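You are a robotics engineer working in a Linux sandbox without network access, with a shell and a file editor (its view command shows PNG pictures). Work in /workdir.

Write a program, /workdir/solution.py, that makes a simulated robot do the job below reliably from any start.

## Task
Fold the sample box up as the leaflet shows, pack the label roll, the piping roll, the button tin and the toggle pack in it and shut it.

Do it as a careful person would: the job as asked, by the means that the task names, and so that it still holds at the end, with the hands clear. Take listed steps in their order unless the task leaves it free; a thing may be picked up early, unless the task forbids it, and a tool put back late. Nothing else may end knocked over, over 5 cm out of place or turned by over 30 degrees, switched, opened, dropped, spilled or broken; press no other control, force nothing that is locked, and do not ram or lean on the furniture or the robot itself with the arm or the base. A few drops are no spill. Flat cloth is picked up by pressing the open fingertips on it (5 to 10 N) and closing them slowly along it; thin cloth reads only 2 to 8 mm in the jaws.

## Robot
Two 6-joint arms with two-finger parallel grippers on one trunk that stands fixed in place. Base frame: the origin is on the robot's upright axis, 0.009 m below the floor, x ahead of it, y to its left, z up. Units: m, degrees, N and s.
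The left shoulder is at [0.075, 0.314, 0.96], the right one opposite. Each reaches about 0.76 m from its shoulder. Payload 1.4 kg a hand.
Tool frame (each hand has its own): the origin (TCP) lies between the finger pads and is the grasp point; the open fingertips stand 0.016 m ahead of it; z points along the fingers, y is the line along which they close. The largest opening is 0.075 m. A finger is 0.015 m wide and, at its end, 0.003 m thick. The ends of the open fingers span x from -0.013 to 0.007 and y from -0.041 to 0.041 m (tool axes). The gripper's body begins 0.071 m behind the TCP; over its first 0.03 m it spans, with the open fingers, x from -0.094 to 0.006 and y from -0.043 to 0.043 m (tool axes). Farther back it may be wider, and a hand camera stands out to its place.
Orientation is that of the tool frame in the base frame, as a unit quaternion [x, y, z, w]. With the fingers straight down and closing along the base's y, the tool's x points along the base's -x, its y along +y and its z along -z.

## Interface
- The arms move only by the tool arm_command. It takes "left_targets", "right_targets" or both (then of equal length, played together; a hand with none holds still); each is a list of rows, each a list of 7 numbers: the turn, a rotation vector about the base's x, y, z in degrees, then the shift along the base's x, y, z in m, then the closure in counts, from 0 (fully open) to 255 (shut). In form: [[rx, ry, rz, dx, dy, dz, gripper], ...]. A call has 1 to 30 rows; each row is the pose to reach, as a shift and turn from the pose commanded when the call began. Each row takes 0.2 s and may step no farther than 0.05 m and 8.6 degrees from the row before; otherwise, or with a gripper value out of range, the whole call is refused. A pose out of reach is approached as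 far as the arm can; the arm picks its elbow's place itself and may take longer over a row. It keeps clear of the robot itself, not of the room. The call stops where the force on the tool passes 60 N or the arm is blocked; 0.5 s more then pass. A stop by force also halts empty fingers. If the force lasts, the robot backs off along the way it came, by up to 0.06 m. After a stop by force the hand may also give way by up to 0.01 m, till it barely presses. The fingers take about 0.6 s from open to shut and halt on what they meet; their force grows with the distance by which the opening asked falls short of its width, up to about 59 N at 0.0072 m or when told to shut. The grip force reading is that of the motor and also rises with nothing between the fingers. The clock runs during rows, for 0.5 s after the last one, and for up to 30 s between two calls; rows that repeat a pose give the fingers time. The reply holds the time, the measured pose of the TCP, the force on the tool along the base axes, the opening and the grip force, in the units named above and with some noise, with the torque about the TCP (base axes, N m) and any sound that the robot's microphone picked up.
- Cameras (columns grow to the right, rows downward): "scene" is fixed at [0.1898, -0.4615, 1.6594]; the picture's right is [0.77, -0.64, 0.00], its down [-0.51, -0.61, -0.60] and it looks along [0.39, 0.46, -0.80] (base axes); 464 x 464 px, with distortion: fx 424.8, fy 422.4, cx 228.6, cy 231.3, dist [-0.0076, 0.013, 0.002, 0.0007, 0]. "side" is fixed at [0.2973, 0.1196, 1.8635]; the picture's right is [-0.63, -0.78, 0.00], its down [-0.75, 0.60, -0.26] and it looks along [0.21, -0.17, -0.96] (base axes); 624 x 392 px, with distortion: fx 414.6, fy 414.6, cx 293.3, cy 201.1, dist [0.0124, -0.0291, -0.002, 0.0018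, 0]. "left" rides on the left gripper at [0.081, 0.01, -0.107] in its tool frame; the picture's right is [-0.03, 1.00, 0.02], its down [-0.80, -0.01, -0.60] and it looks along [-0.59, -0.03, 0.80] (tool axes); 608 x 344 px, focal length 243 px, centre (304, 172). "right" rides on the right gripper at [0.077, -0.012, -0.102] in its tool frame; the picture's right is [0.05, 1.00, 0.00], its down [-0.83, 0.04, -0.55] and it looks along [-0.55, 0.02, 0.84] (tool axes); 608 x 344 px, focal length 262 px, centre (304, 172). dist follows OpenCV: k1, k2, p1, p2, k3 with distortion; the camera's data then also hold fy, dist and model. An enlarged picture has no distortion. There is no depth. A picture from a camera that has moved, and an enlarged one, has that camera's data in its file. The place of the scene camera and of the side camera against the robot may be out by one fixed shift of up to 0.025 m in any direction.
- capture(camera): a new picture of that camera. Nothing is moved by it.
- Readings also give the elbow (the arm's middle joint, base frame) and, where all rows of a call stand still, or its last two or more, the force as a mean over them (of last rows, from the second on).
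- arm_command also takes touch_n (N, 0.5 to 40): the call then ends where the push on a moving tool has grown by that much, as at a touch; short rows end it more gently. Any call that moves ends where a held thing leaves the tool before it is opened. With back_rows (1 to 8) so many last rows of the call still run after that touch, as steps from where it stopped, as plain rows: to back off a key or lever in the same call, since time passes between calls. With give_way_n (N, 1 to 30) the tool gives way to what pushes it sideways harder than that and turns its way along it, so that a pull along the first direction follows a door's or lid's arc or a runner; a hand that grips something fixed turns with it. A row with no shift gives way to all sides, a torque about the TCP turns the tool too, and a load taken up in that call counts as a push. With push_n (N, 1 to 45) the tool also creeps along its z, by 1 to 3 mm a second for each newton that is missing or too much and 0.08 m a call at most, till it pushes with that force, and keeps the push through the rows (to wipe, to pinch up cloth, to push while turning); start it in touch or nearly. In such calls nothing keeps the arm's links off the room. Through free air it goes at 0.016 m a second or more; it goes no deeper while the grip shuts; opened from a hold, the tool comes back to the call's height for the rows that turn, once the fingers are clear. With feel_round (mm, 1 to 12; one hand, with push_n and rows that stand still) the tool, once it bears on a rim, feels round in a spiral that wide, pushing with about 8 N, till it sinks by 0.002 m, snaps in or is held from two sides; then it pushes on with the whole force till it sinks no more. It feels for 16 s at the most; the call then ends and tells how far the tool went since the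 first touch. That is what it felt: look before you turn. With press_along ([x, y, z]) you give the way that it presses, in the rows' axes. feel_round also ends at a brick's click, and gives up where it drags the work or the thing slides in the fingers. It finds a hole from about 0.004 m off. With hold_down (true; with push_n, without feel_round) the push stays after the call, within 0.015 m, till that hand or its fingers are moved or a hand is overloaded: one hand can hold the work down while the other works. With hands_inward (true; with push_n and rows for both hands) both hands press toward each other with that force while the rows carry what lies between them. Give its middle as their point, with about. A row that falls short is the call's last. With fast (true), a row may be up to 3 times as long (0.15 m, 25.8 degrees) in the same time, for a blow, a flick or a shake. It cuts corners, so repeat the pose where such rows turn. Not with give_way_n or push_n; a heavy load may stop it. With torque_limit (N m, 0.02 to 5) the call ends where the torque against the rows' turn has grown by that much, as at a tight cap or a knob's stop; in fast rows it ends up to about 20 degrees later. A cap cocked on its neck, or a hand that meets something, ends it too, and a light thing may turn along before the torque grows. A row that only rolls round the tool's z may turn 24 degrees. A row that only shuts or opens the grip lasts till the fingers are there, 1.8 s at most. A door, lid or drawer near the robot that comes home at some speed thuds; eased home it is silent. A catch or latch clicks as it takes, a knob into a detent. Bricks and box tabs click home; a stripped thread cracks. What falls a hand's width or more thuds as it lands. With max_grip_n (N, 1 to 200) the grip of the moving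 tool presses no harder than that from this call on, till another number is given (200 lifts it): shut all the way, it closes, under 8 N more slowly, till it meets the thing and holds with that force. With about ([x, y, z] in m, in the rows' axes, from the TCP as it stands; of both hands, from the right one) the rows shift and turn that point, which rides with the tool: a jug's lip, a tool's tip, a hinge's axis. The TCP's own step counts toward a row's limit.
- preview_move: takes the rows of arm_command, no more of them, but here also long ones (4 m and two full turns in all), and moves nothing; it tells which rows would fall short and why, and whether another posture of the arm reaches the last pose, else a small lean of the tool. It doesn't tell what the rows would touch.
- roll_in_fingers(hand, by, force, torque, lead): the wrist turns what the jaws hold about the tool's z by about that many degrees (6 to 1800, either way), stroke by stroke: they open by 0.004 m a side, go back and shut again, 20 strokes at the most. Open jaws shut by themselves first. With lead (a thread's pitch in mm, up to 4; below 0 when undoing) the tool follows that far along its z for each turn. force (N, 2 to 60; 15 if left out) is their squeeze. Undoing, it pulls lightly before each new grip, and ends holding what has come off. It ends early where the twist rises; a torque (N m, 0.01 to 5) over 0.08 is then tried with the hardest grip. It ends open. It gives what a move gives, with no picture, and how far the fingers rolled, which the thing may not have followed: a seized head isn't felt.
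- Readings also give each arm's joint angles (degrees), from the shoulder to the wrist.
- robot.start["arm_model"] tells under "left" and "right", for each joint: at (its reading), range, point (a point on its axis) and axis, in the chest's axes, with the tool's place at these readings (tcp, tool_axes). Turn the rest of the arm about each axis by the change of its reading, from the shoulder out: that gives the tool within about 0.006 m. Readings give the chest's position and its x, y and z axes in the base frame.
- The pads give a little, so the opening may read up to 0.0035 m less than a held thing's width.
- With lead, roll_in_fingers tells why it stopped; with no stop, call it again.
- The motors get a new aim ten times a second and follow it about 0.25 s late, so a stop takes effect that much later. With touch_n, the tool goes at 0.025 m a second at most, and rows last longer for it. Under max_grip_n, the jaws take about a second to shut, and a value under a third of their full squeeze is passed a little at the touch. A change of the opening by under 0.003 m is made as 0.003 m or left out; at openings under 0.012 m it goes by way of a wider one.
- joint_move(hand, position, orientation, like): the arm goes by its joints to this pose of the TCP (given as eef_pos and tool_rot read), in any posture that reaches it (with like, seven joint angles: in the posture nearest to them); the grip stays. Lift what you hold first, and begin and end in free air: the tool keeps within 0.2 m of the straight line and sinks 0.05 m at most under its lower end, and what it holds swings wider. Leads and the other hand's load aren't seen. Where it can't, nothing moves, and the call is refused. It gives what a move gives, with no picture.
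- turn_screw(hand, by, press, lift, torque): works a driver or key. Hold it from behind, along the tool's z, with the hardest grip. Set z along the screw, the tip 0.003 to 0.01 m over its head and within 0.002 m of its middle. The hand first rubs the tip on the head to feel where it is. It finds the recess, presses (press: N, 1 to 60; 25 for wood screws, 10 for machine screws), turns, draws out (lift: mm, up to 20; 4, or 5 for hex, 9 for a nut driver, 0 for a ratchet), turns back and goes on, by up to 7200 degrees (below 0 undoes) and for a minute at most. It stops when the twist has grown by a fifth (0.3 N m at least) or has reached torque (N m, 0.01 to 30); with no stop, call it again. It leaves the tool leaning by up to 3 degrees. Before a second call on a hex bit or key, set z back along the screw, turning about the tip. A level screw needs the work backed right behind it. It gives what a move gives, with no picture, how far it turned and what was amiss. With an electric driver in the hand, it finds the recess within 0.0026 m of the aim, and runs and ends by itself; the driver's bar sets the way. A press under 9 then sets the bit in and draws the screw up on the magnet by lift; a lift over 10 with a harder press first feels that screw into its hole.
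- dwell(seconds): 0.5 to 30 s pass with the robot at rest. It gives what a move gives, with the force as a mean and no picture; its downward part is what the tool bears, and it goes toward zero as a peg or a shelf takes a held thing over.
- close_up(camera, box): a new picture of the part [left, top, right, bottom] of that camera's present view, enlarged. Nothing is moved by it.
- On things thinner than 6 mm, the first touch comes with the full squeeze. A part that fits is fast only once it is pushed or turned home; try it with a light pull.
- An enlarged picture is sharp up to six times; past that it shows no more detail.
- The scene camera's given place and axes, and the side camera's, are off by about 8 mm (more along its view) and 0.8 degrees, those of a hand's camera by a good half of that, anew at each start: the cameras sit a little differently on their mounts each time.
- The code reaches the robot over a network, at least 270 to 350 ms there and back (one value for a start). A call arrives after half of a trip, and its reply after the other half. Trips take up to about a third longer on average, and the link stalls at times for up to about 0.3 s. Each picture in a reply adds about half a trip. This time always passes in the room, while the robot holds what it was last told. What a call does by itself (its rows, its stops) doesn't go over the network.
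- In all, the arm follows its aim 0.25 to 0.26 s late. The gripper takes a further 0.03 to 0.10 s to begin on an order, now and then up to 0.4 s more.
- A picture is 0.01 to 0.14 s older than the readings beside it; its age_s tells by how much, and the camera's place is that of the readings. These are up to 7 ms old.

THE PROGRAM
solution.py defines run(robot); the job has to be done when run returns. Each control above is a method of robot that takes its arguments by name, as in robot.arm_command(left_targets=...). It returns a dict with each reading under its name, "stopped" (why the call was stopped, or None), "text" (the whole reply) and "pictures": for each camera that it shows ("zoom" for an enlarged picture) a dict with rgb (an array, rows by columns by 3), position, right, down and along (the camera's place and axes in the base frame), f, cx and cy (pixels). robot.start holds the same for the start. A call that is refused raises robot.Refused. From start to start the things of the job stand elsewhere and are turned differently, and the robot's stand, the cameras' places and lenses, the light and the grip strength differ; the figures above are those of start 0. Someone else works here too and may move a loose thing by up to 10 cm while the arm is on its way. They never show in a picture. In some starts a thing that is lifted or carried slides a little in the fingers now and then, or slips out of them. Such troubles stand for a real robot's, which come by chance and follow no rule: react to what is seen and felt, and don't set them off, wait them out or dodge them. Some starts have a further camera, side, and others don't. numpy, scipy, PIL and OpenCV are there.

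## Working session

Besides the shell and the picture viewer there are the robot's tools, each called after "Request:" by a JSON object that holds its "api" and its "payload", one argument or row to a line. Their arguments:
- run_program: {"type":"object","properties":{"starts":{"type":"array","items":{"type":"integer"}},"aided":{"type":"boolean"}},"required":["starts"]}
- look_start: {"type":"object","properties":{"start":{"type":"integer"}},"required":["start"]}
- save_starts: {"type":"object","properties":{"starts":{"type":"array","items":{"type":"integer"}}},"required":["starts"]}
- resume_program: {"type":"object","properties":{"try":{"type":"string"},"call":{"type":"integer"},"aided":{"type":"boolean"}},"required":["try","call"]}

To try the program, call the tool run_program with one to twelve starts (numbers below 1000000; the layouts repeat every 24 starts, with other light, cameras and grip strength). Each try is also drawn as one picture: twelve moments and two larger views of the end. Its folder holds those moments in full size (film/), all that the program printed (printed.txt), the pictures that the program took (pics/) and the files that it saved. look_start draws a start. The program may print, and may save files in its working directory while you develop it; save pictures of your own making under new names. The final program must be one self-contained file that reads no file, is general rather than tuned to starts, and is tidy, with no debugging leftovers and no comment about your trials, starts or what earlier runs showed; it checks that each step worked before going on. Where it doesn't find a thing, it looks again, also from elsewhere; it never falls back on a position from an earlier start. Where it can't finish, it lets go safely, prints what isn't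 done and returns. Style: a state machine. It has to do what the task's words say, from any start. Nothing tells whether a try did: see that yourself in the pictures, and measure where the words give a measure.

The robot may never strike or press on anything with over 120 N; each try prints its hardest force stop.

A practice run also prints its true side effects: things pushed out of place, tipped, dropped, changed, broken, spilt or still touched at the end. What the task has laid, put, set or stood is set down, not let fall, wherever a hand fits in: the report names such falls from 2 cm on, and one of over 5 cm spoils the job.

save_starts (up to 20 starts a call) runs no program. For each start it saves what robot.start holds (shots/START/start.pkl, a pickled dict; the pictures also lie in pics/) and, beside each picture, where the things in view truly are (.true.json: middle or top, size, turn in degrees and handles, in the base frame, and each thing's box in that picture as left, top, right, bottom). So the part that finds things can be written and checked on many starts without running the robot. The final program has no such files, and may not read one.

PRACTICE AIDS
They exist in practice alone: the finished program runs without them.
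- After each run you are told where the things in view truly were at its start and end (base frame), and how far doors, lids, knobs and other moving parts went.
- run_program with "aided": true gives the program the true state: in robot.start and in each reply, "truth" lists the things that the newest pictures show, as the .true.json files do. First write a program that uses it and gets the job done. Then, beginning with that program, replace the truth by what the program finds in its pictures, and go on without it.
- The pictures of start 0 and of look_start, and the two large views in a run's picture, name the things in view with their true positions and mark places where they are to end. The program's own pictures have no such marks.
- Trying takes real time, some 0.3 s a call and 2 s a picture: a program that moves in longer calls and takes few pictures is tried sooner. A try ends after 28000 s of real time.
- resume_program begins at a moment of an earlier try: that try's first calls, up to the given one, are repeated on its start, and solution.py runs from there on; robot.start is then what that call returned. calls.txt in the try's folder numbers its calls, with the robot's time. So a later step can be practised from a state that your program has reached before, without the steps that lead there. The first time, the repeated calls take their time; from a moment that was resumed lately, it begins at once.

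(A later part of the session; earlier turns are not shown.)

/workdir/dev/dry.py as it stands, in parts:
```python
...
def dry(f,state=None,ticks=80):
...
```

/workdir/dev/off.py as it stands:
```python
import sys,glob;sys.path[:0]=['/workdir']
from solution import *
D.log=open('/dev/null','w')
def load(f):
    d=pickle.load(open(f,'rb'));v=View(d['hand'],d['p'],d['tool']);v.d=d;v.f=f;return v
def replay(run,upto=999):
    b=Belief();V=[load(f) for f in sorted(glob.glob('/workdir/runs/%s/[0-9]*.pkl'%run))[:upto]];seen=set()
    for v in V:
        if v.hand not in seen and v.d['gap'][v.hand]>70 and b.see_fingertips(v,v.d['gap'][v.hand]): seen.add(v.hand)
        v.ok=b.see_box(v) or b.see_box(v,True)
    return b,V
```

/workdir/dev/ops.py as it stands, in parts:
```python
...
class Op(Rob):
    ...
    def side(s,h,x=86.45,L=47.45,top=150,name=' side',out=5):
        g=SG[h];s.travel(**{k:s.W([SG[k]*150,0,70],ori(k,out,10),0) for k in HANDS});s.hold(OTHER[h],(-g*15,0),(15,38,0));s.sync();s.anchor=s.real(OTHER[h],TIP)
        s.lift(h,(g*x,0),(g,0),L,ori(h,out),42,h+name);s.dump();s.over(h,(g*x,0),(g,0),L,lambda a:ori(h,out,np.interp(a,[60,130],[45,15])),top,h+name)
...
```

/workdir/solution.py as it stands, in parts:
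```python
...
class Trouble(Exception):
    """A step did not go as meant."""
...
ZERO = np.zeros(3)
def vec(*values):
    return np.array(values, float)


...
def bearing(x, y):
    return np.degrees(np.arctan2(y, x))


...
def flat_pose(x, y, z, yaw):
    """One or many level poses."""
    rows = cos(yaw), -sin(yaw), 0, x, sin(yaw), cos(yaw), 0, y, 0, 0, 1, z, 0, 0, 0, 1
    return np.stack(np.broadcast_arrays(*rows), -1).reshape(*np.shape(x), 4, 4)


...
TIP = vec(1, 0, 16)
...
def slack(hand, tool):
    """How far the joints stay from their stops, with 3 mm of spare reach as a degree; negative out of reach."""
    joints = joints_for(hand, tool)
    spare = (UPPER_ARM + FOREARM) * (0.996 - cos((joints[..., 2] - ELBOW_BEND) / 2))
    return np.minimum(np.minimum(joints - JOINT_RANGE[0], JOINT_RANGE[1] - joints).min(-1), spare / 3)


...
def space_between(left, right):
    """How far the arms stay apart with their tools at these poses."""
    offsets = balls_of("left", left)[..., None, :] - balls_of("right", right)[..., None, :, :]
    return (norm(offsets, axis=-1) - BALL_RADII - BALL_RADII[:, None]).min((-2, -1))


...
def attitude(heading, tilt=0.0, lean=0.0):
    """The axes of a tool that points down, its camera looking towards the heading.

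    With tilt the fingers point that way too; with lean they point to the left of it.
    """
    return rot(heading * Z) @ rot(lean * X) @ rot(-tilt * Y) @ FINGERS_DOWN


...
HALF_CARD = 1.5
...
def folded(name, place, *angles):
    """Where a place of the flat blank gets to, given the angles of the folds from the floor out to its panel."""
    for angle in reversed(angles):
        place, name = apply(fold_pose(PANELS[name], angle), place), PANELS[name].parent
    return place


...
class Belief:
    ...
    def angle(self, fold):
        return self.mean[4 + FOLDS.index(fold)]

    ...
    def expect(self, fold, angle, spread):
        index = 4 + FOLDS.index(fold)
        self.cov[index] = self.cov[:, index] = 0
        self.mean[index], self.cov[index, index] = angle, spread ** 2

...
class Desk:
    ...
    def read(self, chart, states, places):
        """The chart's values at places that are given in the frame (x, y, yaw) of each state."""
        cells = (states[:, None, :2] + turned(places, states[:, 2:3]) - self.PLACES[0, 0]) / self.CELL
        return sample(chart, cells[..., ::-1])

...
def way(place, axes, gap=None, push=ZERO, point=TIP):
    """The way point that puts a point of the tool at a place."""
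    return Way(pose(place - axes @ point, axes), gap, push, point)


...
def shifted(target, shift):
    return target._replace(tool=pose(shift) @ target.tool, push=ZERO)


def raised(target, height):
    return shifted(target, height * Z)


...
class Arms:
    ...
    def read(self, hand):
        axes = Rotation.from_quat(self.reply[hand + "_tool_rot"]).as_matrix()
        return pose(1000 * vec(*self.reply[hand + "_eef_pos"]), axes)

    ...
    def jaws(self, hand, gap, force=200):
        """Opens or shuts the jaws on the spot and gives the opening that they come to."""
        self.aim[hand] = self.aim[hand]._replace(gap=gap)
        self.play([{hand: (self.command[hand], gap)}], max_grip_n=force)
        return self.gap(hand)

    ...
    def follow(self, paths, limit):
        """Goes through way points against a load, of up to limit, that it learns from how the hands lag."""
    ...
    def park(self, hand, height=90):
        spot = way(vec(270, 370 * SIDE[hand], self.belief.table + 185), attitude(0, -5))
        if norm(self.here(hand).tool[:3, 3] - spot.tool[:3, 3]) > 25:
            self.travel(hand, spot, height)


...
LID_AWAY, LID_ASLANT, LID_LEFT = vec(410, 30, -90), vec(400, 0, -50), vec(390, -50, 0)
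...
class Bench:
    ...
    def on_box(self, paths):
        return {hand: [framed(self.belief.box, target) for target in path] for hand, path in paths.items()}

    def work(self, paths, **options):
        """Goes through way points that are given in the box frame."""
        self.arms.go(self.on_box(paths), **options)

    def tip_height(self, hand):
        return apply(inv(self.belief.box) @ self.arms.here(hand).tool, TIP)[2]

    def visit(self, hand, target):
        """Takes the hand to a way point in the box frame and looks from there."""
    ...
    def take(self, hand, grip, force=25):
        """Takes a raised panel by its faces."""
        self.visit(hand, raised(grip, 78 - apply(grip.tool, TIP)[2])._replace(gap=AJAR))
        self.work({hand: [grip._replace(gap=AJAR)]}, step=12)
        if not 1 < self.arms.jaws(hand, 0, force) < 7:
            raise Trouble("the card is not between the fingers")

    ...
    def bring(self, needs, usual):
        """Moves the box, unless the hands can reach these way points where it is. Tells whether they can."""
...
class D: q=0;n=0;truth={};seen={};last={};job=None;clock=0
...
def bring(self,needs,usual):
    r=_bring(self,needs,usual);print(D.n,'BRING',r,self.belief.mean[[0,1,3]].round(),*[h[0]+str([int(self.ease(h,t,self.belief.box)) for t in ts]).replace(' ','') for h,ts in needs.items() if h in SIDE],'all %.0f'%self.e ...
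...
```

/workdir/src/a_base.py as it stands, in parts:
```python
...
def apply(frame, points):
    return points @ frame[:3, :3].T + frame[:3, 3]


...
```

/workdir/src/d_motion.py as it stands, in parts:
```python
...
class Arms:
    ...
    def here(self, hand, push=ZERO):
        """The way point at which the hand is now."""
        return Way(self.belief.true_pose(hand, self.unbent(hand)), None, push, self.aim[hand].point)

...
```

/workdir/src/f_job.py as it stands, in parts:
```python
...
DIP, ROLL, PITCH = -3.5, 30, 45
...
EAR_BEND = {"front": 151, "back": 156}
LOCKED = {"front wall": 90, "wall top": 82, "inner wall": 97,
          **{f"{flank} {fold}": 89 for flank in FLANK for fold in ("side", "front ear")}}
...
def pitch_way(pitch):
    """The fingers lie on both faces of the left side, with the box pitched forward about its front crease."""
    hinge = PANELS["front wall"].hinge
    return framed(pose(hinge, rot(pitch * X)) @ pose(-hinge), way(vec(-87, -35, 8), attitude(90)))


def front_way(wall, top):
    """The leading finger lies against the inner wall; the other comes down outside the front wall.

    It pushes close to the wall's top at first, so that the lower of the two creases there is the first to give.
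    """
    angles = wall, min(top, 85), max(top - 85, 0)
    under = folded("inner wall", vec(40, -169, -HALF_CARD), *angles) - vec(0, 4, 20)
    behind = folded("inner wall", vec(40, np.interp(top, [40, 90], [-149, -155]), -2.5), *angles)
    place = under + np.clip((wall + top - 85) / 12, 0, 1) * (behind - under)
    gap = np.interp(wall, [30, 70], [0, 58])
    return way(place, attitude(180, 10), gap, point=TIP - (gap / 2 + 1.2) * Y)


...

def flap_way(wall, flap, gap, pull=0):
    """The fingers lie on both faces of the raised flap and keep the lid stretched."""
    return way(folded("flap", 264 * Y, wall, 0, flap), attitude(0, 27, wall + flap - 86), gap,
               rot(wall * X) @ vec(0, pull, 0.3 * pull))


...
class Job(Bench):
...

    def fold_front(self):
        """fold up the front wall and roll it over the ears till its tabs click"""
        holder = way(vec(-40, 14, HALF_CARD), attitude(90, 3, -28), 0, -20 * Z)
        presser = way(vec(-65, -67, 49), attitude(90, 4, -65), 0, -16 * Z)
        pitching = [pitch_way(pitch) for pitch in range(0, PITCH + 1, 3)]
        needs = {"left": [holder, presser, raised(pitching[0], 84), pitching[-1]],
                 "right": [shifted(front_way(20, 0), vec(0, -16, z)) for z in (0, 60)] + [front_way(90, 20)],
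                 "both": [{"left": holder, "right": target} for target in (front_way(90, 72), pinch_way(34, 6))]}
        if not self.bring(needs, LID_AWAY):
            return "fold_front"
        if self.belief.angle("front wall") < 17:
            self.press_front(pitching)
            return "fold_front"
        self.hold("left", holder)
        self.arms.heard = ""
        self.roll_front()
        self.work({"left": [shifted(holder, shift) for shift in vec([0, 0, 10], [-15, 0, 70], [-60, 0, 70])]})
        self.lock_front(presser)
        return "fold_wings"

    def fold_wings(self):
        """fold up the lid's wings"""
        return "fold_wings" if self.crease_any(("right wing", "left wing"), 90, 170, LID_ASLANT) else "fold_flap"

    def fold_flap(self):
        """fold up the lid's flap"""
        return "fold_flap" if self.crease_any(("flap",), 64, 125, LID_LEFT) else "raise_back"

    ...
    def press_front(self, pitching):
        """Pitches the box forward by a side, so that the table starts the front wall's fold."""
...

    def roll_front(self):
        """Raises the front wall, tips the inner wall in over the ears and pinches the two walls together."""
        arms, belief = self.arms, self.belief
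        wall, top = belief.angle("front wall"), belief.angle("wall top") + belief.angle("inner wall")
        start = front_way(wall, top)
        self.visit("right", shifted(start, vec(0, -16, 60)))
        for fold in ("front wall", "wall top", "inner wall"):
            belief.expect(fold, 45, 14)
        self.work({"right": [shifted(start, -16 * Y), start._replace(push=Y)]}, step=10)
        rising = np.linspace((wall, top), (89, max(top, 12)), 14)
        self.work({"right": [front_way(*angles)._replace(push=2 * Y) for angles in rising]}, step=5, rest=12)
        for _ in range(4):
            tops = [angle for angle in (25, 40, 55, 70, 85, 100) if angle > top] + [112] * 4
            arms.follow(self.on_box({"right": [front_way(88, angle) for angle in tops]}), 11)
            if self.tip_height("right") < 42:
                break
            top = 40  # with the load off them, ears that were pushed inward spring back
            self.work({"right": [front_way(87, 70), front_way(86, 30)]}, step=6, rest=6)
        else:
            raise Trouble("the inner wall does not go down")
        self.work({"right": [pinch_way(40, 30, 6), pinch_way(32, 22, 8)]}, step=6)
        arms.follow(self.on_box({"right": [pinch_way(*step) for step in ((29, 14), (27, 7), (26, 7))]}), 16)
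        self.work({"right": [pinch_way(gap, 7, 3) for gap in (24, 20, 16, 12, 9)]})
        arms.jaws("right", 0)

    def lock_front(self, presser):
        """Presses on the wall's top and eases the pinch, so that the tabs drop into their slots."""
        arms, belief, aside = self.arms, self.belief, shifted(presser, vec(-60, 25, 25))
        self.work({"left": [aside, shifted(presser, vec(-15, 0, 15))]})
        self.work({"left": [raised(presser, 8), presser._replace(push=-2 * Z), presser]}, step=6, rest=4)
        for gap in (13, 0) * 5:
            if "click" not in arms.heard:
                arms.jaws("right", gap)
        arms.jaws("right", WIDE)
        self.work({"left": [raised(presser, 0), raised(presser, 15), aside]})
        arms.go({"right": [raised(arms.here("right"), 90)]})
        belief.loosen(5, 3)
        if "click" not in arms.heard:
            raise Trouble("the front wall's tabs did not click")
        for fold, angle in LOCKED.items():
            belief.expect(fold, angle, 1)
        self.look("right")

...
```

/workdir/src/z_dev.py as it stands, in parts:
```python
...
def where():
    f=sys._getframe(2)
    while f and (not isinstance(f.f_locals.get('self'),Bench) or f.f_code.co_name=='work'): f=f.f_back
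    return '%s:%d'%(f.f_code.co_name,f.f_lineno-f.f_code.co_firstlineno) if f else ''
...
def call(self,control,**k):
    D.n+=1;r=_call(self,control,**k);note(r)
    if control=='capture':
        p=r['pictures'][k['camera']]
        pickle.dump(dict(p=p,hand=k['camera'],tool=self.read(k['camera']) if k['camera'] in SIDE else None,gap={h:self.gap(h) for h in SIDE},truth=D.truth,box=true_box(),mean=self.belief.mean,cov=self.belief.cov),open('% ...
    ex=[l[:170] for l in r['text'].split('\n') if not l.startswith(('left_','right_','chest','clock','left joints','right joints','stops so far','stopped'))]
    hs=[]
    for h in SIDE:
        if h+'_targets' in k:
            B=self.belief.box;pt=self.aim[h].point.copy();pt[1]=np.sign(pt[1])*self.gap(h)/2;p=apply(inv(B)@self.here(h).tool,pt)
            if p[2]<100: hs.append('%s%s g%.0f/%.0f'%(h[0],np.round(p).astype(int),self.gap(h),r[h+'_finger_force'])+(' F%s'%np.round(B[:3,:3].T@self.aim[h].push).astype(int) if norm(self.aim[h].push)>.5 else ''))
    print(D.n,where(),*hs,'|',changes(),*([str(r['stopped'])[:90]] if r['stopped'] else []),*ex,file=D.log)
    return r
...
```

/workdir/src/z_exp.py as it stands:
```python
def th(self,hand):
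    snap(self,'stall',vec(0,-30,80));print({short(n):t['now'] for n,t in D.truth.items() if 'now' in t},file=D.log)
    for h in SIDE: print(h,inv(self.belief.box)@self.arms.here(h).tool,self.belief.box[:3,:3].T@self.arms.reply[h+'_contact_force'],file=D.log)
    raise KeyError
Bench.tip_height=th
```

Request:
{"api": "resume_program", "payload": {
  "try": "089_start0",
  "call": 233,
  "aided": true
}}

```text
start 0: the program ran to its end; ended at 783 s after 25 calls; force stops 0; side effects: trim box is still touched; trim box inner is still touched; trim box left side is still touched; trim box left back ear is still touched; picture: runs/091_start0/film.png
truly, at the start (base frame, m): sample box middle [0.462, 0.105, 0.75], turned -63.0 degrees; label roll middle [0.498, -0.111, 0.759]; sample box inside top [0.464, 0.106, 0.752], turned -63.0 degrees; piping roll middle [0.482, -0.208, 0.759]; button tin middle [0.45, 0.304, 0.759], turned 62.0 degrees; toggle pack middle [0.584, 0.346, 0.76], turned -33.0 degrees; sample box left side middle [0.413, 0.203, 0.75], turned to 0.0 degrees (shut 90.0, open 0.0); sample box left front ear middle [0.326, 0.159, 0.75], turned to -0.0 degrees (shut 90.0, open 0.0); sample box left back ear middle [0.497, 0.246, 0.75], turned to 0.0 degrees (shut 90.0, open 0.0)
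truly, at the end (base frame, m): sample box middle [0.431, 0.019, 0.75], turned -75.0 degrees; label roll middle [0.503, -0.408, 0.758]; piping roll middle [0.477, -0.31, 0.759]; button tin middle [0.421, 0.35, 0.759], turned 69.0 degrees; toggle pack middle [0.519, 0.37, 0.76], turned 10.0 degrees; sample box wall top middle [0.366, 0.001, 0.799], turned to 49.4 degrees (shut 90.0, open 0.0); sample box left side middle [0.407, 0.105, 0.774], turned to 82.7 degrees (shut 90.0, open 0.0); sample box inner wall middle [0.391, 0.008, 0.8], turned to 40.7 degrees (shut 90.0, open 0.0); sample box right front ear middle [0.39, -0.056, 0.777], turned to 107.8 degrees (shut 90.0, open 0.0); sample box front wall middle [0.363, 0.0, 0.774], turned to 92.2 degrees (shut 90.0, open 0.0); sample box left back ear middle [0.482, 0.099, 0.777], turned to 85.0 degrees (shut 90.0, open 0.0); sample box left front ear middle [0.357, 0.063, 0.777], turned to 107.8 degrees (shut 90.0, open 0.0); sample box right side middle [0.455, -0.067, 0.774], turned to 82.9 degrees (shut 90.0, open 0.0); sample box back wall middle [0.523, 0.044, 0.75], turned to 0.0 degrees (shut 90.0, open 0.0); sample box right back ear middle [0.515, -0.023, 0.777], turned to 87.0 degrees (shut 90.0, open 0.0); sample box lid middle [0.61, 0.068, 0.75], turned to -0.0 degrees (shut 90.0, open 0.0)
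truly, parts that move: sample box left side turns from 90 (shut) to 0 (open) degrees: 0 at the start, 0 to 83.8 on the way, 82.7 at the end; sample box left front ear turns from 90 (shut) to 0 (open) degrees: -0 at the start, -0 to 113.9 on the way, 107.8 at the end; sample box left back ear turns from 90 (shut) to 0 (open) degrees: 0 at the start, 0 to 89.5 on the way, 85 at the end; sample box front wall turns from 90 (shut) to 0 (open) degrees: 21.5 at the start, 21.3 to 93 on the way, 92.2 at the end; sample box wall top turns from 90 (shut) to 0 (open) degrees: -0 at the start, -0 to 61.3 on the way, 49.4 at the end; sample box inner wall turns from 90 (shut) to 0 (open) degrees: -0 at the start, -0 to 40.7 on the way, 40.7 at the end; sample box right front ear turns from 90 (shut) to 0 (open) degrees: 86.6 at the start, 86.6 to 108.3 on the way, 107.8 at the end; sample box back wall turns from 90 (shut) to 0 (open) degrees: -0.1 at the start, -0.1 to 0 on the way, 0 at the end
```

View /workdir/runs/091_start0/stall.png

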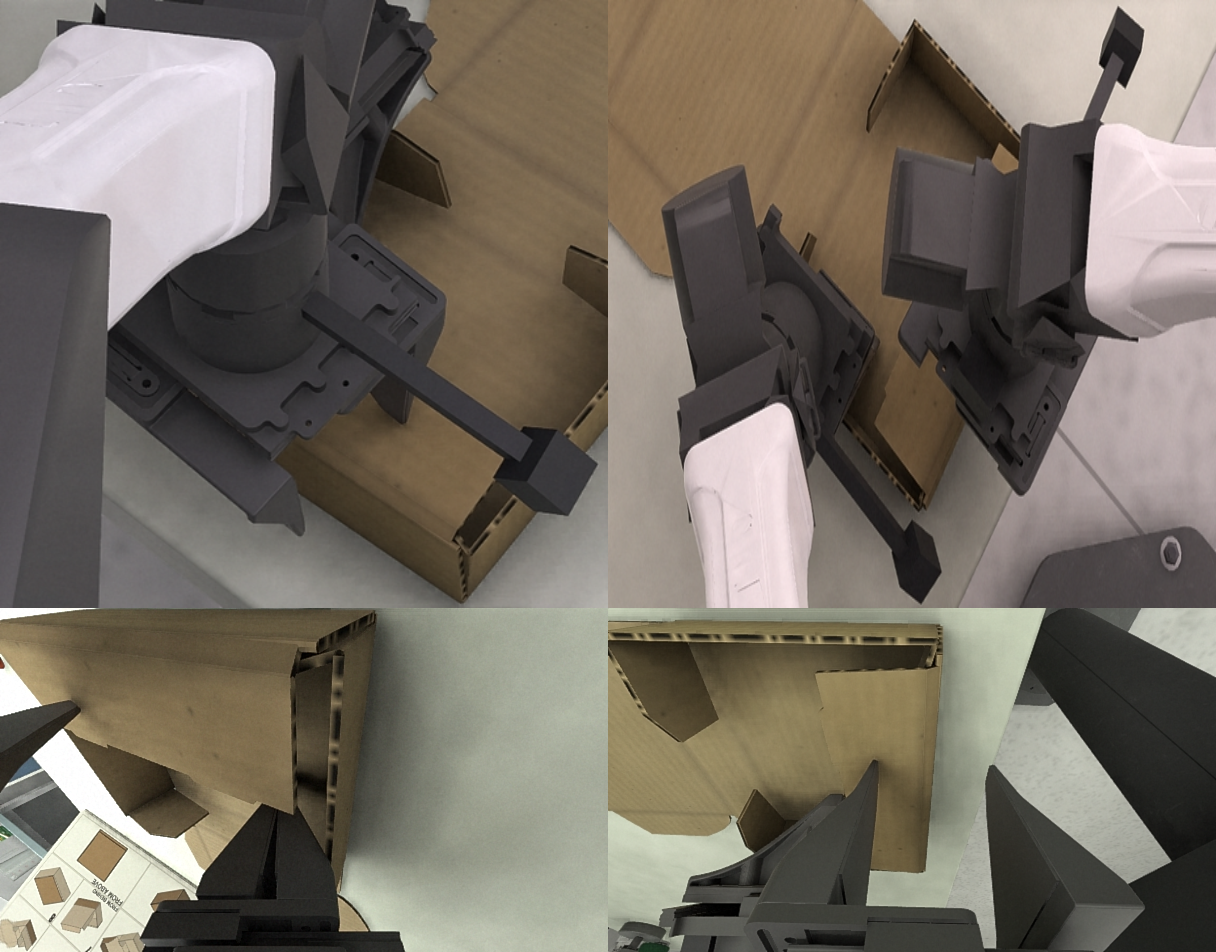

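```bash
cd /workdir; grep -A9 "^{" runs/091_start0/log.txt
```

```text
{'ls': 82.6, 'lfe': 107.8, 'lbe': 85.0, 'fw': 92.3, 'lw': 0.0, 'wt': 49.8, 'iw': 39.5, 'bw': 0.0, 'l': -0.0, 'rfe': 107.9, 'rs': 82.8, 'rbe': 87.0, 'rw': 0.0, 'f': 0.0}
left [[  0.   -0.9   0.5 -49.1]
 [ -1.   -0.    0.   14.8]
 [ -0.   -0.5  -0.9  17.1]
 [  0.    0.    0.    1. ]] [ 2.2  2.  23.9]
right [[  1.   -0.   -0.2  39.4]
 [ -0.   -1.    0.  -60.5]
 [ -0.2  -0.   -1.   69.4]
 [  0.    0.    0.    1. ]] [-0.5 -4.1 18.4]
Traceback (most recent call last):
```

```bash
cd /workdir; : > src/z_exp.py; python3 - <<'E'
p='src/f_job.py';s=open(p).read()
a=s.index("def front_way(");b=s.index("def flap_way(")
s=s[:a]+'''def front_place(wall, top):
    """Where to push the inner wall: close to the wall's top at first, so that the lower crease there gives first."""
    angles = wall, min(top, 85), max(top - 85, 0)
    under = folded("inner wall", vec(38, -169, -HALF_CARD), *angles) - vec(0, 4, 20)
    behind = folded("inner wall", vec(38, np.interp(top, [40, 90], [-149, -153]), -2.5), *angles)
    return under + np.clip((wall + top - 85) / 12, 0, 1) * (behind - under)


def front_way(wall, top, push=ZERO, heading=180, gap=0, lean=0):
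    """The finger that will come down inside the box lies against the inner wall."""
    return way(front_place(wall, top), attitude(heading, 12, lean), gap, push, TIP - gap / 2 * Y)


def corner_way(wall, top, x, z, push=ZERO):
    """One finger lies against the inner wall and the other is at x and z, by the right side."""
    place = front_place(wall, top)
    span = vec(x - place[0], place[2] - z)
    return way(place, attitude(90, 12, bearing(*span)), norm(span), push, TIP + vec(-3, norm(span) / 2, 0))


def pinch_way(gap, height, press=0):
    """One finger lies on the outside of the front wall, the other this far inward of it."""
    return way(vec(42, gap - 74, height), attitude(180, 12), gap, -press * Z, TIP - gap / 2 * Y)


'''+s[b:]
a=s.index("    def fold_front(self):");b=s.index("    def fold_wings(")
s=s[:a]+'''    def fold_front(self):
        """fold up the front wall and roll it over the ears till its tabs click"""
        holder = way(vec(-87, 32, 22), attitude(90, 10), 0, vec(0, -2, -20))
        presser = way(vec(-65, -67, 49), attitude(90, 4, -65), 0, -16 * Z)
        pitching = [pitch_way(pitch) for pitch in range(0, PITCH + 1, 3)]
        rolling = [front_way(90, 20), corner_way(86, 45, 86, 37), front_way(88, 95, gap=60, lean=10), pinch_way(34, 6)]
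        needs = {"left": [holder, raised(holder, 70), presser, raised(pitching[0], 84), pitching[-1]],
                 "right": [shifted(front_way(20, 0), vec(0, -16, z)) for z in (0, 60)] + rolling,
                 "both": [{"left": holder, "right": target} for target in rolling]}
        if not self.bring(needs, LID_AWAY):
            return "fold_front"
        if self.belief.angle("front wall") < 17:
            self.press_front(pitching)
            return "fold_front"
        self.arms.park("right")
        self.take("left", raised(holder, 0), 200)
        self.work({"left": [holder]})
        self.arms.heard = ""
        self.tip_front()
        self.pinch_front()
        self.work({"left": [raised(holder, 0)]})
        self.arms.jaws("left", 25)
        self.work({"left": [shifted(holder, shift)._replace(gap=25) for shift in vec([-3, 0, 45], [-50, 0, 55])]})
        self.lock_front(presser)
        return "fold_wings"

'''+s[b:]
a=s.index("    def roll_front(self):");b=s.index("    def lock_front(")
s=s[:a]+'''    def tip_front(self):
        """Raises the front wall and tips its top in over the ears, which lie low enough only under upright sides."""
        arms, belief = self.arms, self.belief
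        wall, top = belief.angle("front wall"), belief.angle("wall top") + belief.angle("inner wall")
        start = front_way(wall, top, Y)
        self.visit("right", shifted(start, vec(0, -16, 60)))
        for fold in ("front wall", "wall top", "inner wall"):
            belief.expect(fold, 45, 14)
        self.work({"right": [shifted(start, -16 * Y), start]}, step=10)
        rising = np.linspace((wall, top), (89, max(top, 12)), 14)
        self.work({"right": [front_way(*angles, 2 * Y) for angles in rising]}, step=5, rest=8)
        arms.follow(self.on_box({"right": [front_way(90, angle) for angle in (25, 38, 48, 48, 48)]}), 7)
        light = vec(0, 1.5, -1.5)
        self.work({"right": [front_way(85, 42, light, heading) for heading in range(180, 89, -15)]}, step=6)
        self.work({"right": [corner_way(85, 42, x, z, light) for x, z in ((60, 74), (108, 76), (104, 40), (95, 37))]})
        self.work({"right": [corner_way(85, 42, 86, 37, light - 1.5 * X)]}, rest=4)
        arms.follow(self.on_box({"right": [corner_way(89, angle, 85, 35) for angle in (52, 65, 78, 90, 98, 98)]}), 7)
        if self.tip_height("right") > 55:
            raise Trouble("the wall's top does not go down")

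    def pinch_front(self):
        """Changes fingers on the inner wall, pushes it down and pinches it against the front wall."""
        arms, push = self.arms, vec(0, 0.5, -4.5)
        arms.aim["right"] = arms.aim["right"]
        self.work({"right": [corner_way(89, 95, x, z, push) for x, z in ((100, 38), (100, 60), (70, 53), (38.5, 46.5))]})
        self.work({"right": [front_way(89, 95, push, 90, gap, 13) for gap in (0, 15, 30, 45, 60)]})
        self.work({"right": [front_way(89, 95, push, heading, 60, 13) for heading in range(105, 181, 15)]})
        self.work({"right": [front_way(89, 95, push, gap=60)]})
        arms.follow(self.on_box({"right": [front_way(89, angle, gap=58) for angle in (105, 115, 122, 122)]}), 11)
        if self.tip_height("right") > 42:
            raise Trouble("the inner wall does not go down")
        self.work({"right": [pinch_way(40, 30, 6), pinch_way(32, 22, 8)]}, step=6)
        arms.follow(self.on_box({"right": [pinch_way(*step) for step in ((29, 14), (27, 7), (26, 7))]}), 16)
        self.work({"right": [pinch_way(gap, 7, 3) for gap in (24, 20, 16, 12, 9)]})
        arms.jaws("right", 0)

'''.replace('''        arms.aim["right"] = arms.aim["right"]\n''','')+s[b:]
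open(p,'w').write(s)
E
./build "resume='089_start0/state233 089_start2/state203 089_start3/state211',until='fold_wings'"; cat > /tmp/d1.py <<'E'
import sys;sys.path[:0]=['/workdir/dev']
import dry;from dry import *
D.log=open('/tmp/dry.log','w',1);j=dry(sys.argv[1],None,int(sys.argv[2]))
E
python3 -c "
from solution import *
print(front_place(85,42),front_place(89,95),front_place(89,122))"; for s in 2/state203 0/state233; do python3 /tmp/d1.py 089_start$s 1; grep BRING /tmp/dry.log | head -1; done
```

```text
[ 38.  -59.4  72.6] [ 38.  -38.   48.1] [ 38.  -40.8  35.4]
089_start2/state203 old_front[519  23 -75] fold_front t13
6 BRING False [519.  23. 285.] l[9,4,35,10,42] r[42,44,11,21,0,13] all 0 crowd 0
089_start0/state233 fold_wings t92
0 BRING True [426.  29. -75.] l[37,31,8,31,11] r[12,19,33,43,23,37] all -2 crowd 0
```

```bash
cd /workdir; cat > /tmp/e1.py <<'E'
import sys;sys.path[:0]=['/workdir']
from solution import *
def fw(x,wall,top,h,g,l,t): return way(front_place(wall,top)+(x-38)*X,attitude(h,t,l),g,ZERO,TIP-g/2*Y)
for st in ((426,29,-75),(426,29,-90),(426,29,-60)):
  B=flat_pose(st[0],st[1],745,st[2])
  for hy,ht in((32,10),(20,-5),(0,0),(-20,10)):
    H=B@way(vec(-87,hy,22),attitude(90,ht)).tool;o=[]
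    for x,t in((38,12),(45,20),(45,28)):
        ws=[fw(x,90,48,180,0,0,t),fw(x,85,42,135,0,0,t),fw(x,85,42,100,0,-3,t),fw(x,89,95,100,0,-8,t),fw(x,89,95,100,60,13,t),fw(x,89,95,140,60,13,t),fw(x,89,95,180,60,11,t),fw(x,89,122,180,30,0,t)]
        o.append(str([int(space_between(H,B@w.tool)) for w in ws]).replace(' ','')+' s%d'%min(slack('right',B@w.tool) for w in ws))
    print(st[2],hy,ht,'s%d'%slack('left',H),*o)
E
python3 /tmp/e1.py
```

```text
-75 32 10 s37 [16,20,13,-4,36,20,17,23] s22 [53,55,37,12,53,54,40,57] s27 [81,83,59,32,67,82,63,77] s31
-75 20 -5 s23 [30,36,31,4,39,27,22,35] s22 [61,73,61,33,64,61,55,64] s27 [85,93,88,59,86,89,82,80] s31
-75 0 0 s34 [13,18,12,-9,32,23,15,19] s22 [50,54,37,10,50,54,43,53] s27 [79,83,60,32,65,79,66,79] s31
-75 -20 10 s50 [3,15,11,-25,7,-8,-24,-11] s22 [28,46,24,3,30,24,12,17] s27 [52,69,35,11,52,51,41,44] s31
-90 32 10 s30 [1,6,0,-19,18,8,0,8] s24 [36,41,25,0,36,39,34,39] s34 [64,71,50,23,54,65,62,66] s41
-90 20 -5 s13 [27,34,29,4,29,17,14,33] s24 [53,69,60,33,57,52,41,56] s34 [78,93,80,57,82,82,67,79] s41
-90 0 0 s26 [2,8,1,-20,15,5,-2,8] s24 [35,44,29,2,37,37,31,37] s34 [63,74,55,27,56,65,59,65] s41
-90 -20 10 s45 [-2,0,-7,-11,15,0,-8,1] s24 [35,28,3,-13,31,35,19,33] s34 [64,52,18,-5,36,60,46,56] s41
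-60 32 10 s44 [27,40,34,4,25,9,3,21] s19 [50,72,56,31,55,44,33,46] s19 [73,99,75,48,80,73,61,70] s19
-60 20 -5 s34 [43,49,44,17,56,45,40,41] s19 [69,83,73,44,78,78,64,64] s19 [85,93,97,68,97,89,82,80] s19
-60 0 0 s42 [33,37,31,9,32,14,6,24] s19 [56,72,54,28,61,49,35,48] s19 [77,98,74,46,81,77,62,71] s19
-60 -20 10 s53 [-1,11,10,-19,13,0,-16,-19] s19 [28,30,31,-2,28,26,19,17] s19 [47,44,43,18,39,37,48,47] s19
```

```bash
cd /workdir; sed -n '/^def attitude/,/^$/p' src/a_base.py; python3 -c "
from solution import *
np.set_printoptions(precision=2);print(attitude(90,27,33))"; grep -n "attitude(heading, 12\|attitude(90, 12\|attitude(180, 12\|vec(38" src/f_job.py | cut -c1-60
```

```text
def attitude(heading, tilt=0.0, lean=0.0):
    """The axes of a tool that points down, its camera looking towards the heading.

[[-0.25 -0.84 -0.49]
 [-0.89  0.    0.45]
 [-0.38  0.54 -0.75]]
66:    under = folded("inner wall", vec(38, -169, -HALF_CARD
67:    behind = folded("inner wall", vec(38, np.interp(top, 
73:    return way(front_place(wall, top), attitude(heading, 
80:    return way(place, attitude(90, 12, bearing(*span)), n
85:    return way(vec(42, gap - 74, height), attitude(180, 1
```

```bash
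cd /workdir; python3 - <<'E'
p='src/f_job.py';s=open(p).read()
s=s.replace("vec(38, ","vec(42, ").replace("attitude(heading, 12, lean)","attitude(heading, 27, lean)").replace("attitude(90, 12, bearing","attitude(100, 27, bearing").replace("attitude(180, 12)","attitude(180, 27)")
s=s.replace("way(vec(-87, 32, 22), attitude(90, 10), 0, vec(0, -2, -20))","way(vec(-87, 28, 22), attitude(90), 0, vec(0, -2, -20))")
s=s.replace("for heading in range(180, 89, -15)]","for heading in range(180, 99, -20)]").replace("((60, 74), (108, 76), (104, 40), (95, 37))","((60, 73), (112, 73), (106, 40), (96, 37))")
s=s.replace("((100, 38), (100, 60), (70, 53), (38.5, 46.5))","((100, 38), (100, 56), (72, 52), (43, 48))").replace("push, 90, gap, 13)","push, 100, gap, 13)").replace("range(105, 181, 15)","range(120, 181, 20)")
open(p,'w').write(s)
E
./build "resume='089_start0/state233 089_start2/state203 089_start3/state211',until='fold_wings'"; for s in 2/state203 0/state233; do python3 /tmp/d1.py 089_start$s 1; grep BRING /tmp/dry.log | head -1; done
```

```text
089_start2/state203 fold_wings t85
0 BRING True [413.  40. 261.] l[17,13,22,30,18] r[6,7,47,14,46,48] all 7 crowd 0
089_start0/state233 fold_wings t86
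0 BRING True [426.  29. -75.] l[27,21,8,31,11] r[17,19,42,37,32,45] all 8 crowd 0
```

Request:
{"api": "resume_program", "payload": {
  "try": "089_start0",
  "call": 233,
  "aided": true
}}

```text
start 0: the program ran to its end; ended at 846 s after 49 calls; force stops 0; side effects: none; picture: runs/092_start0/film.png
truly, at the start (base frame, m): sample box middle [0.462, 0.105, 0.75], turned -63.0 degrees; label roll middle [0.498, -0.111, 0.759]; sample box inside top [0.464, 0.106, 0.752], turned -63.0 degrees; piping roll middle [0.482, -0.208, 0.759]; button tin middle [0.45, 0.304, 0.759], turned 62.0 degrees; toggle pack middle [0.584, 0.346, 0.76], turned -33.0 degrees; sample box left side middle [0.413, 0.203, 0.75], turned to 0.0 degrees (shut 90.0, open 0.0); sample box left front ear middle [0.326, 0.159, 0.75], turned to -0.0 degrees (shut 90.0, open 0.0); sample box left back ear middle [0.497, 0.246, 0.75], turned to 0.0 degrees (shut 90.0, open 0.0)
truly, at the end (base frame, m): sample box middle [0.423, 0.018, 0.75], turned -76.0 degrees; label roll middle [0.503, -0.408, 0.758]; sample box inside top [0.425, 0.018, 0.752], turned -76.0 degrees; piping roll middle [0.477, -0.31, 0.759]; button tin middle [0.421, 0.35, 0.759], turned 69.0 degrees; toggle pack middle [0.519, 0.37, 0.76], turned 10.0 degrees; sample box wall top middle [0.357, 0.002, 0.797], turned to 87.3 degrees (shut 90.0, open 0.0); sample box left side middle [0.402, 0.102, 0.774], turned to 89.8 degrees (shut 90.0, open 0.0); sample box right front ear middle [0.37, -0.054, 0.774], turned to 89.6 degrees (shut 90.0, open 0.0); sample box inner wall middle [0.36, 0.003, 0.774], turned to 91.8 degrees (shut 90.0, open 0.0); sample box front wall middle [0.353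, 0.001, 0.774], turned to 89.4 degrees (shut 90.0, open 0.0); sample box left front ear middle [0.343, 0.057, 0.774], turned to 89.6 degrees (shut 90.0, open 0.0); sample box right side middle [0.444, -0.066, 0.774], turned to 89.0 degrees (shut 90.0, open 0.0); sample box left back ear middle [0.475, 0.093, 0.774], turned to 89.4 degrees (shut 90.0, open 0.0); sample box right back ear middle [0.505, -0.024, 0.774], turned to 87.0 degrees (shut 90.0, open 0.0); sample box back wall middle [0.516, 0.041, 0.75], turned to -0.1 degrees (shut 90.0, open 0.0)
truly, parts that move: sample box left side turns from 90 (shut) to 0 (open) degrees: 0 at the start, 0 to 91 on the way, 89.8 at the end; sample box left front ear turns from 90 (shut) to 0 (open) degrees: -0 at the start, -0 to 105.1 on the way, 89.6 at the end; sample box left back ear turns from 90 (shut) to 0 (open) degrees: 0 at the start, 0 to 89.5 on the way, 89.4 at the end; sample box front wall turns from 90 (shut) to 0 (open) degrees: 21.5 at the start, 21.2 to 91.2 on the way, 89.4 at the end; sample box wall top turns from 90 (shut) to 0 (open) degrees: -0 at the start, -0 to 98.2 on the way, 87.3 at the end; sample box inner wall turns from 90 (shut) to 0 (open) degrees: -0 at the start, -0 to 99.5 on the way, 91.8 at the end; sample box right front ear turns from 90 (shut) to 0 (open) degrees: 86.6 at the start, 86.6 to 102.5 on the way, 89.6 at the end; sample box back wall turns from 90 (shut) to 0 (open) degrees: -0.1 at the start, -0.2 to 0.1 on the way, -0.1 at the end
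```

```bash
cd /workdir; ./rg 092 0 233 320
```

```text
233 BRING True [426. 29. -75.] l[27,21,8,31,11] r[17,19,42,37,32,45] all 8 crowd 0
235 SEE l q0.86 m[0 0 0] e[4 9 2 1]
237 take:4 l[-86 27 17] g2/59 | ls=91
238 fold_front:16 l[-85 29 20] g2/59 F[0 -2 -20]
240 SEE r q0.80 m[1 2 1] e[3 9 2 1] ls-7
241 tip_front:8 r[42 -171 12] g0/45 F[0 1 0]
242 tip_front:10 r[43 -67 77] g0/46 F[0 2 0] | fw=90 iw=5 lfe=90 rfe=90 wt=6
243 tip_front:10 r[43 -67 77] g0/45 F[0 2 0]
244 tip_front:11 r[43 -65 77] g0/45 F[0 2 0]
245 tip_front:11 r[43 -61 76] g0/45 F[0 2 -1] | iw=9 lfe=92 rfe=92 wt=12
246 tip_front:11 r[43 -53 73] g0/45 F[-1 3 -2] | iw=12 lfe=100 rfe=95 wt=25
247 tip_front:11 r[43 -50 72] g0/45 F[-1 3 -4] | lfe=104 rfe=96 wt=31
248 tip_front:11 r[42 -50 72] g0/45 F[-1 4 -4]
249 tip_front:13 r[36 -59 74] g0/45 F[0 2 -2] | iw=6 lfe=92 rfe=94 wt=24
250 tip_front:14 r[43 -53 77] g65/0 F[0 2 -2] | iw=5 lfe=90 rs=75 wt=21 box[428 19 750 -73 0]
251 tip_front:15 r[41 -53 77] g56/0 F[-2 2 -2] | rs=78 wt=23
252 tip_front:16 r[38 -50 73] g54/0 F[-1 1 -2] | iw=9 wt=29
253 tip_front:16 r[39 -45 69] g51/1 F[-1 1 -2] | iw=11 rfe=96 wt=37
254 tip_front:16 r[39 -38 60] g48/2 F[-1 1 -3] | iw=13 rfe=99 rs=81 wt=53
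255 tip_front:16 r[39 -38 60] g46/6 F[0 1 -3] | wt=56
256 tip_front:16 r[38 -37 57] g47/11 F[-1 2 -6] | iw=10 lfe=93 rfe=102 rs=85 wt=69
257 tip_front:16 r[38 -37 56] g47/11 F[-1 2 -6] | lfe=96
258 pinch_front:3 r[43 -31 54] g0/44 F[0 0 -4] | lfe=90 rs=88 wt=83
259 pinch_front:4 r[43 -34 49] g60/0 F[0 0 -4] | rfe=100 rs=90 wt=90
260 pinch_front:5 r[42 -37 47] g60/0 F[0 0 -4] | wt=95
261 pinch_front:6 r[41 -40 48] g60/0 F[0 0 -4] | iw=7 rfe=98
262 pinch_front:7 r[42 -39 45] g57/0 F[0 1 -4] | iw=9 wt=96
263 pinch_front:7 r[41 -39 44] g57/0 F[0 1 -5] | iw=12
264 pinch_front:7 r[41 -39 43] g57/0 F[0 1 -7] | iw=17 rfe=96
265 pinch_front:7 r[40 -40 41] g57/0 F[-1 2 -10] | iw=26 rfe=94 wt=98
266 pinch_front:10 r[39 -37 17] g30/0 F[0 0 -8] | iw=51 rfe=92 box[425 20 750 -75 0] stopped in row 6 (right hand): the held thing left the 
267 pinch_front:10 l[-83 28 19] g2/59 F[0 -2 -20] r[40 -39 14] g30/1 F[0 0 -8] | iw=53
268 pinch_front:11 r[41 -42 12] g30/0 F[1 -1 -5] | iw=57
269 pinch_front:11 r[41 -43 10] g27/1 F[1 -2 -4] | iw=58
270 pinch_front:11 r[41 -43 10] g27/1 F[1 -2 -4]
271 pinch_front:12 r[38 -60 8] g9/6 F[0 0 -3] | iw=100 rfe=90 rs=89 wt=81 stopped in row 6 (right hand): the held thing left the tool
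272 pinch_front:12 l[-84 28 19] g2/59 F[0 -2 -20] r[38 -60 8] g9/6 F[0 0 -3]
273 pinch_front:13 r[38 -61 8] g8/59 F[0 0 -3]
274 fold_front:20 l[-86 26 18] g2/59 | box[423 20 750 -76 0]
278 lock_front:4 l[-66 -69 48] g0/45 F[0 0 -16] | box[422 18 750 -76 0]
279 lock_front:8 r[41 -35 6] g75/0 F[0 0 -3] | iw=92 wt=87
282 SEE r q0.98 m[-5 0 0] e[3 8 2 1] iw+5
```

```bash
cd /workdir; python3 - <<'E'
p='src/f_job.py';s=open(p).read()
s=s.replace("vec(42, ","vec(46, ")
s=s.replace("for angle in (25, 38, 48, 48, 48)]","for angle in (28, 42, 54, 62, 62)]").replace("front_way(85, 42, light","front_way(87, 55, light").replace("corner_way(85, 42,","corner_way(87, 55,")
s=s.replace("((60, 73), (112, 73), (106, 40), (96, 37))","((70, 68), (120, 68), (113, 34), (98, 32))").replace("corner_way(87, 55, 86, 37,","corner_way(87, 55, 87, 32,").replace("corner_way(86, 45, 86, 37)","corner_way(87, 55, 87, 32)")
s=s.replace("corner_way(89, angle, 85, 35) for angle in (52, 65, 78, 90, 98, 98)","corner_way(89, angle, 87, 28) for angle in (65, 78, 90, 100, 100)")
s=s.replace("((100, 38), (100, 56), (72, 52), (43, 48))","((102, 32), (102, 56), (74, 52), (47, 48))")
s=s.replace("for angle in (105, 115, 122, 122)]}), 11)","for angle in (110, 122, 130, 130, 130)]}), 14)").replace('''self.tip_height("right") > 42''','''self.tip_height("right") > 43''')
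s=s.replace('"wall top": 82, "inner wall": 97','"wall top": 86, "inner wall": 93')
open(p,'w').write(s)
p='src/z_dev.py';s=open(p).read()
s=s.replace("""            if p[2]<100: hs.append(""","""            if where()[:9]=='tip_front' and pt[1]>5: hs.append(str(np.round(apply(inv(B)@self.here(h).tool,pt*[1,-1,1])).astype(int)))
            if p[2]<100: hs.append(""").replace("[str(r['stopped'])[:90]]","[str(r['stopped']).replace('stopped in ','').replace('the held thing ','')[:70]]")
open(p,'w').write(s)
E
./build "resume='089_start0/state233 089_start2/state203 089_start3/state211',fails=0,idle=5"
```

```text
(no output)
```

Request:
{"api": "resume_program", "payload": {
  "try": "089_start0",
  "call": 233,
  "aided": true
}}

```text
start 0: the program ran to its end; ended at 1391 s after 227 calls; force stops 0; side effects: trim box hangs over the edge; picture: runs/093_start0/film.png
truly, at the start (base frame, m): sample box middle [0.462, 0.105, 0.75], turned -63.0 degrees; label roll middle [0.498, -0.111, 0.759]; sample box inside top [0.464, 0.106, 0.752], turned -63.0 degrees; piping roll middle [0.482, -0.208, 0.759]; button tin middle [0.45, 0.304, 0.759], turned 62.0 degrees; toggle pack middle [0.584, 0.346, 0.76], turned -33.0 degrees; sample box left side middle [0.413, 0.203, 0.75], turned to 0.0 degrees (shut 90.0, open 0.0); sample box left front ear middle [0.326, 0.159, 0.75], turned to -0.0 degrees (shut 90.0, open 0.0); sample box left back ear middle [0.497, 0.246, 0.75], turned to 0.0 degrees (shut 90.0, open 0.0)
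truly, at the end (base frame, m): sample box middle [0.356, -0.103, 0.75], turned -42.0 degrees; label roll middle [0.503, -0.408, 0.758]; sample box inside top [0.357, -0.102, 0.752], turned -42.0 degrees; piping roll middle [0.477, -0.31, 0.759]; button tin middle [0.4, -0.091, 0.762], turned -71.0 degrees; toggle pack middle [0.519, 0.37, 0.76], turned 10.0 degrees; sample box left lid wing middle [0.394, 0.058, 0.841], turned to 98.2 degrees (shut 90.0, open 0.0); sample box left back ear middle [0.357, -0.012, 0.774], turned to 89.1 degrees (shut 90.0, open 0.0); sample box lid middle [0.46, 0.012, 0.826], turned to 8.4 degrees (shut 90.0, open 0.0); sample box left side middle [0.292, -0.045, 0.774], turned to 89.8 degrees (shut 90.0, open 0.0); sample box lid flap middle [0.487, 0.042, 0.892], turned to 62.3 degrees (shut 90.0, open 0.0); sample box back wall middle [0.417, -0.036, 0.765], turned to 37.3 degrees (shut 90.0, open 0.0); sample box left front ear middle [0.267, -0.115, 0.774], turned to 89.6 degrees (shut 90.0, open 0.0); sample box right back ear middle [0.446, -0.092, 0.774], turned to 89.0 degrees (shut 90.0, open 0.0); sample box right lid wing middle [0.513, -0.05, 0.841], turned to 92.2 degrees (shut 90.0, open 0.0); sample box right front ear middle [0.352, -0.192, 0.774], turned to 89.6 degrees (shut 90.0, open 0.0)
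truly, parts that move: sample box left side turns from 90 (shut) to 0 (open) degrees: 0 at the start, 0 to 91.4 on the way, 89.8 at the end; sample box left front ear turns from 90 (shut) to 0 (open) degrees: -0 at the start, -0 to 103.8 on the way, 89.6 at the end; sample box left back ear turns from 90 (shut) to 0 (open) degrees: 0 at the start, 0 to 91.3 on the way, 89.1 at the end; sample box front wall turns from 90 (shut) to 0 (open) degrees: 21.5 at the start, 21.3 to 91.2 on the way, 89.4 at the end; sample box wall top turns from 90 (shut) to 0 (open) degrees: -0 at the start, -0 to 98.5 on the way, 87.6 at the end; sample box inner wall turns from 90 (shut) to 0 (open) degrees: -0 at the start, -0 to 110.7 on the way, 91.5 at the end; sample box right front ear turns from 90 (shut) to 0 (open) degrees: 86.6 at the start, 86.6 to 101.5 on the way, 89.6 at the end; sample box back wall turns from 90 (shut) to 0 (open) degrees: -0.1 at the start, -0.2 to 90.6 on the way, 37.3 at the end
```

```bash
cd /workdir; ./sm 093; ./rg 093 0 244 282
```

```text
093_start0 |front@233 stop266 stop271 |wings@283 l:lw24 -0 25 42 r:rw24 -0 miss333 15 34 |flap@357 l:f8 -0 25 44 |raise_back@389 miss405 |pack@432 !(toggle pack slipped out of fingers) t1367
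244 tip_front:11 r[47 -65 77] g0/45 F[0 2 0] | wt=8
245 tip_front:11 r[47 -59 76] g0/45 F[0 2 -1] | iw=10 lfe=95 rfe=92 wt=13
246 tip_front:11 r[47 -49 71] g0/45 F[-1 3 -3] | iw=12 lfe=104 rfe=97 wt=33
247 tip_front:11 r[46 -44 64] g0/46 F[-1 4 -4] | rfe=101 rs=80 wt=50
248 tip_front:11 r[46 -44 65] g0/45 F[-1 3 -4]
249 tip_front:13 r[40 -50 70] g0/45 F[0 2 -2] | iw=6 lfe=92 rfe=96 wt=41
250 tip_front:14 [98 -31 39] r[45 -41 75] g64/0 F[0 2 -2] | lfe=90 rfe=94 rs=83 box[425 21 750 -75 0]
251 tip_front:15 [90 -32 39] r[49 -40 75] g55/0 F[-2 2 -2] | rfe=90 rs=92
252 tip_front:16 [89 -32 39] r[48 -39 75] g55/1 F[-2 1 -3]
253 tip_front:16 [85 -29 34] r[45 -35 63] g50/0 F[-4 2 -5] | iw=11 wt=57 box[422 25 750 -76 0]
254 tip_front:16 [84 -27 33] r[44 -34 57] g47/0 F[-4 1 -5] | wt=71
255 tip_front:16 [83 -27 34] r[44 -34 52] g44/0 F[-4 1 -6] | iw=20 wt=74
256 tip_front:16 [83 -28 33] r[44 -34 51] g44/0 F[-3 1 -6] | fw=89 wt=76
257 pinch_front:3 r[48 -32 50] g0/43 F[0 0 -4] | fw=87 iw=14 rs=89 wt=87
258 pinch_front:4 r[55 -33 45] g60/0 F[0 0 -4] | wt=92
259 pinch_front:5 r[52 -35 41] g60/0 F[0 0 -4] | fw=89 wt=96
260 pinch_front:6 r[50 -38 45] g60/0 F[0 0 -4] | fw=86 wt=94
261 pinch_front:7 r[49 -39 39] g57/0 F[0 0 -4] | iw=18 rs=90 wt=98
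262 pinch_front:7 r[49 -39 38] g57/0 F[-1 0 -3] | iw=20
263 pinch_front:7 r[49 -41 34] g57/0 F[-1 0 -4] | fw=88 iw=28
264 pinch_front:7 r[49 -42 33] g57/0 F[-2 0 -5] | iw=31
265 pinch_front:7 r[49 -42 33] g57/0 F[-2 0 -5]
266 pinch_front:10 r[44 -42 16] g30/1 F[0 0 -8] | fw=90 iw=50 box[419 27 750 -77 0] row 6 (right hand): left the tool
267 pinch_front:10 l[-90 27 19] g2/59 F[0 -2 -20] r[44 -44 15] g30/1 F[0 0 -8] | iw=52
268 pinch_front:11 r[47 -45 10] g30/1 F[1 -1 -5] | iw=56
269 pinch_front:11 r[45 -48 9] g26/7 F[1 -1 -4] | iw=61
270 pinch_front:11 r[47 -47 9] g26/7 F[1 -1 -4]
271 pinch_front:12 r[45 -64 9] g9/10 F[0 0 -3] | iw=110 rs=88 wt=70 row 6 (right hand): left the tool
272 pinch_front:12 l[-89 28 20] g2/59 F[0 -2 -20] r[45 -64 9] g9/11 F[0 0 -3]
273 pinch_front:13 r[45 -64 9] g8/59 F[0 0 -3]
278 lock_front:4 l[-66 -68 49] g0/44 F[0 0 -16]
279 lock_front:7 r[46 -64 7] g13/0 F[0 0 -3] | iw=93 wt=88 heard: click, click
280 lock_front:8 r[45 -34 7] g75/0 F[0 0 -3]
```

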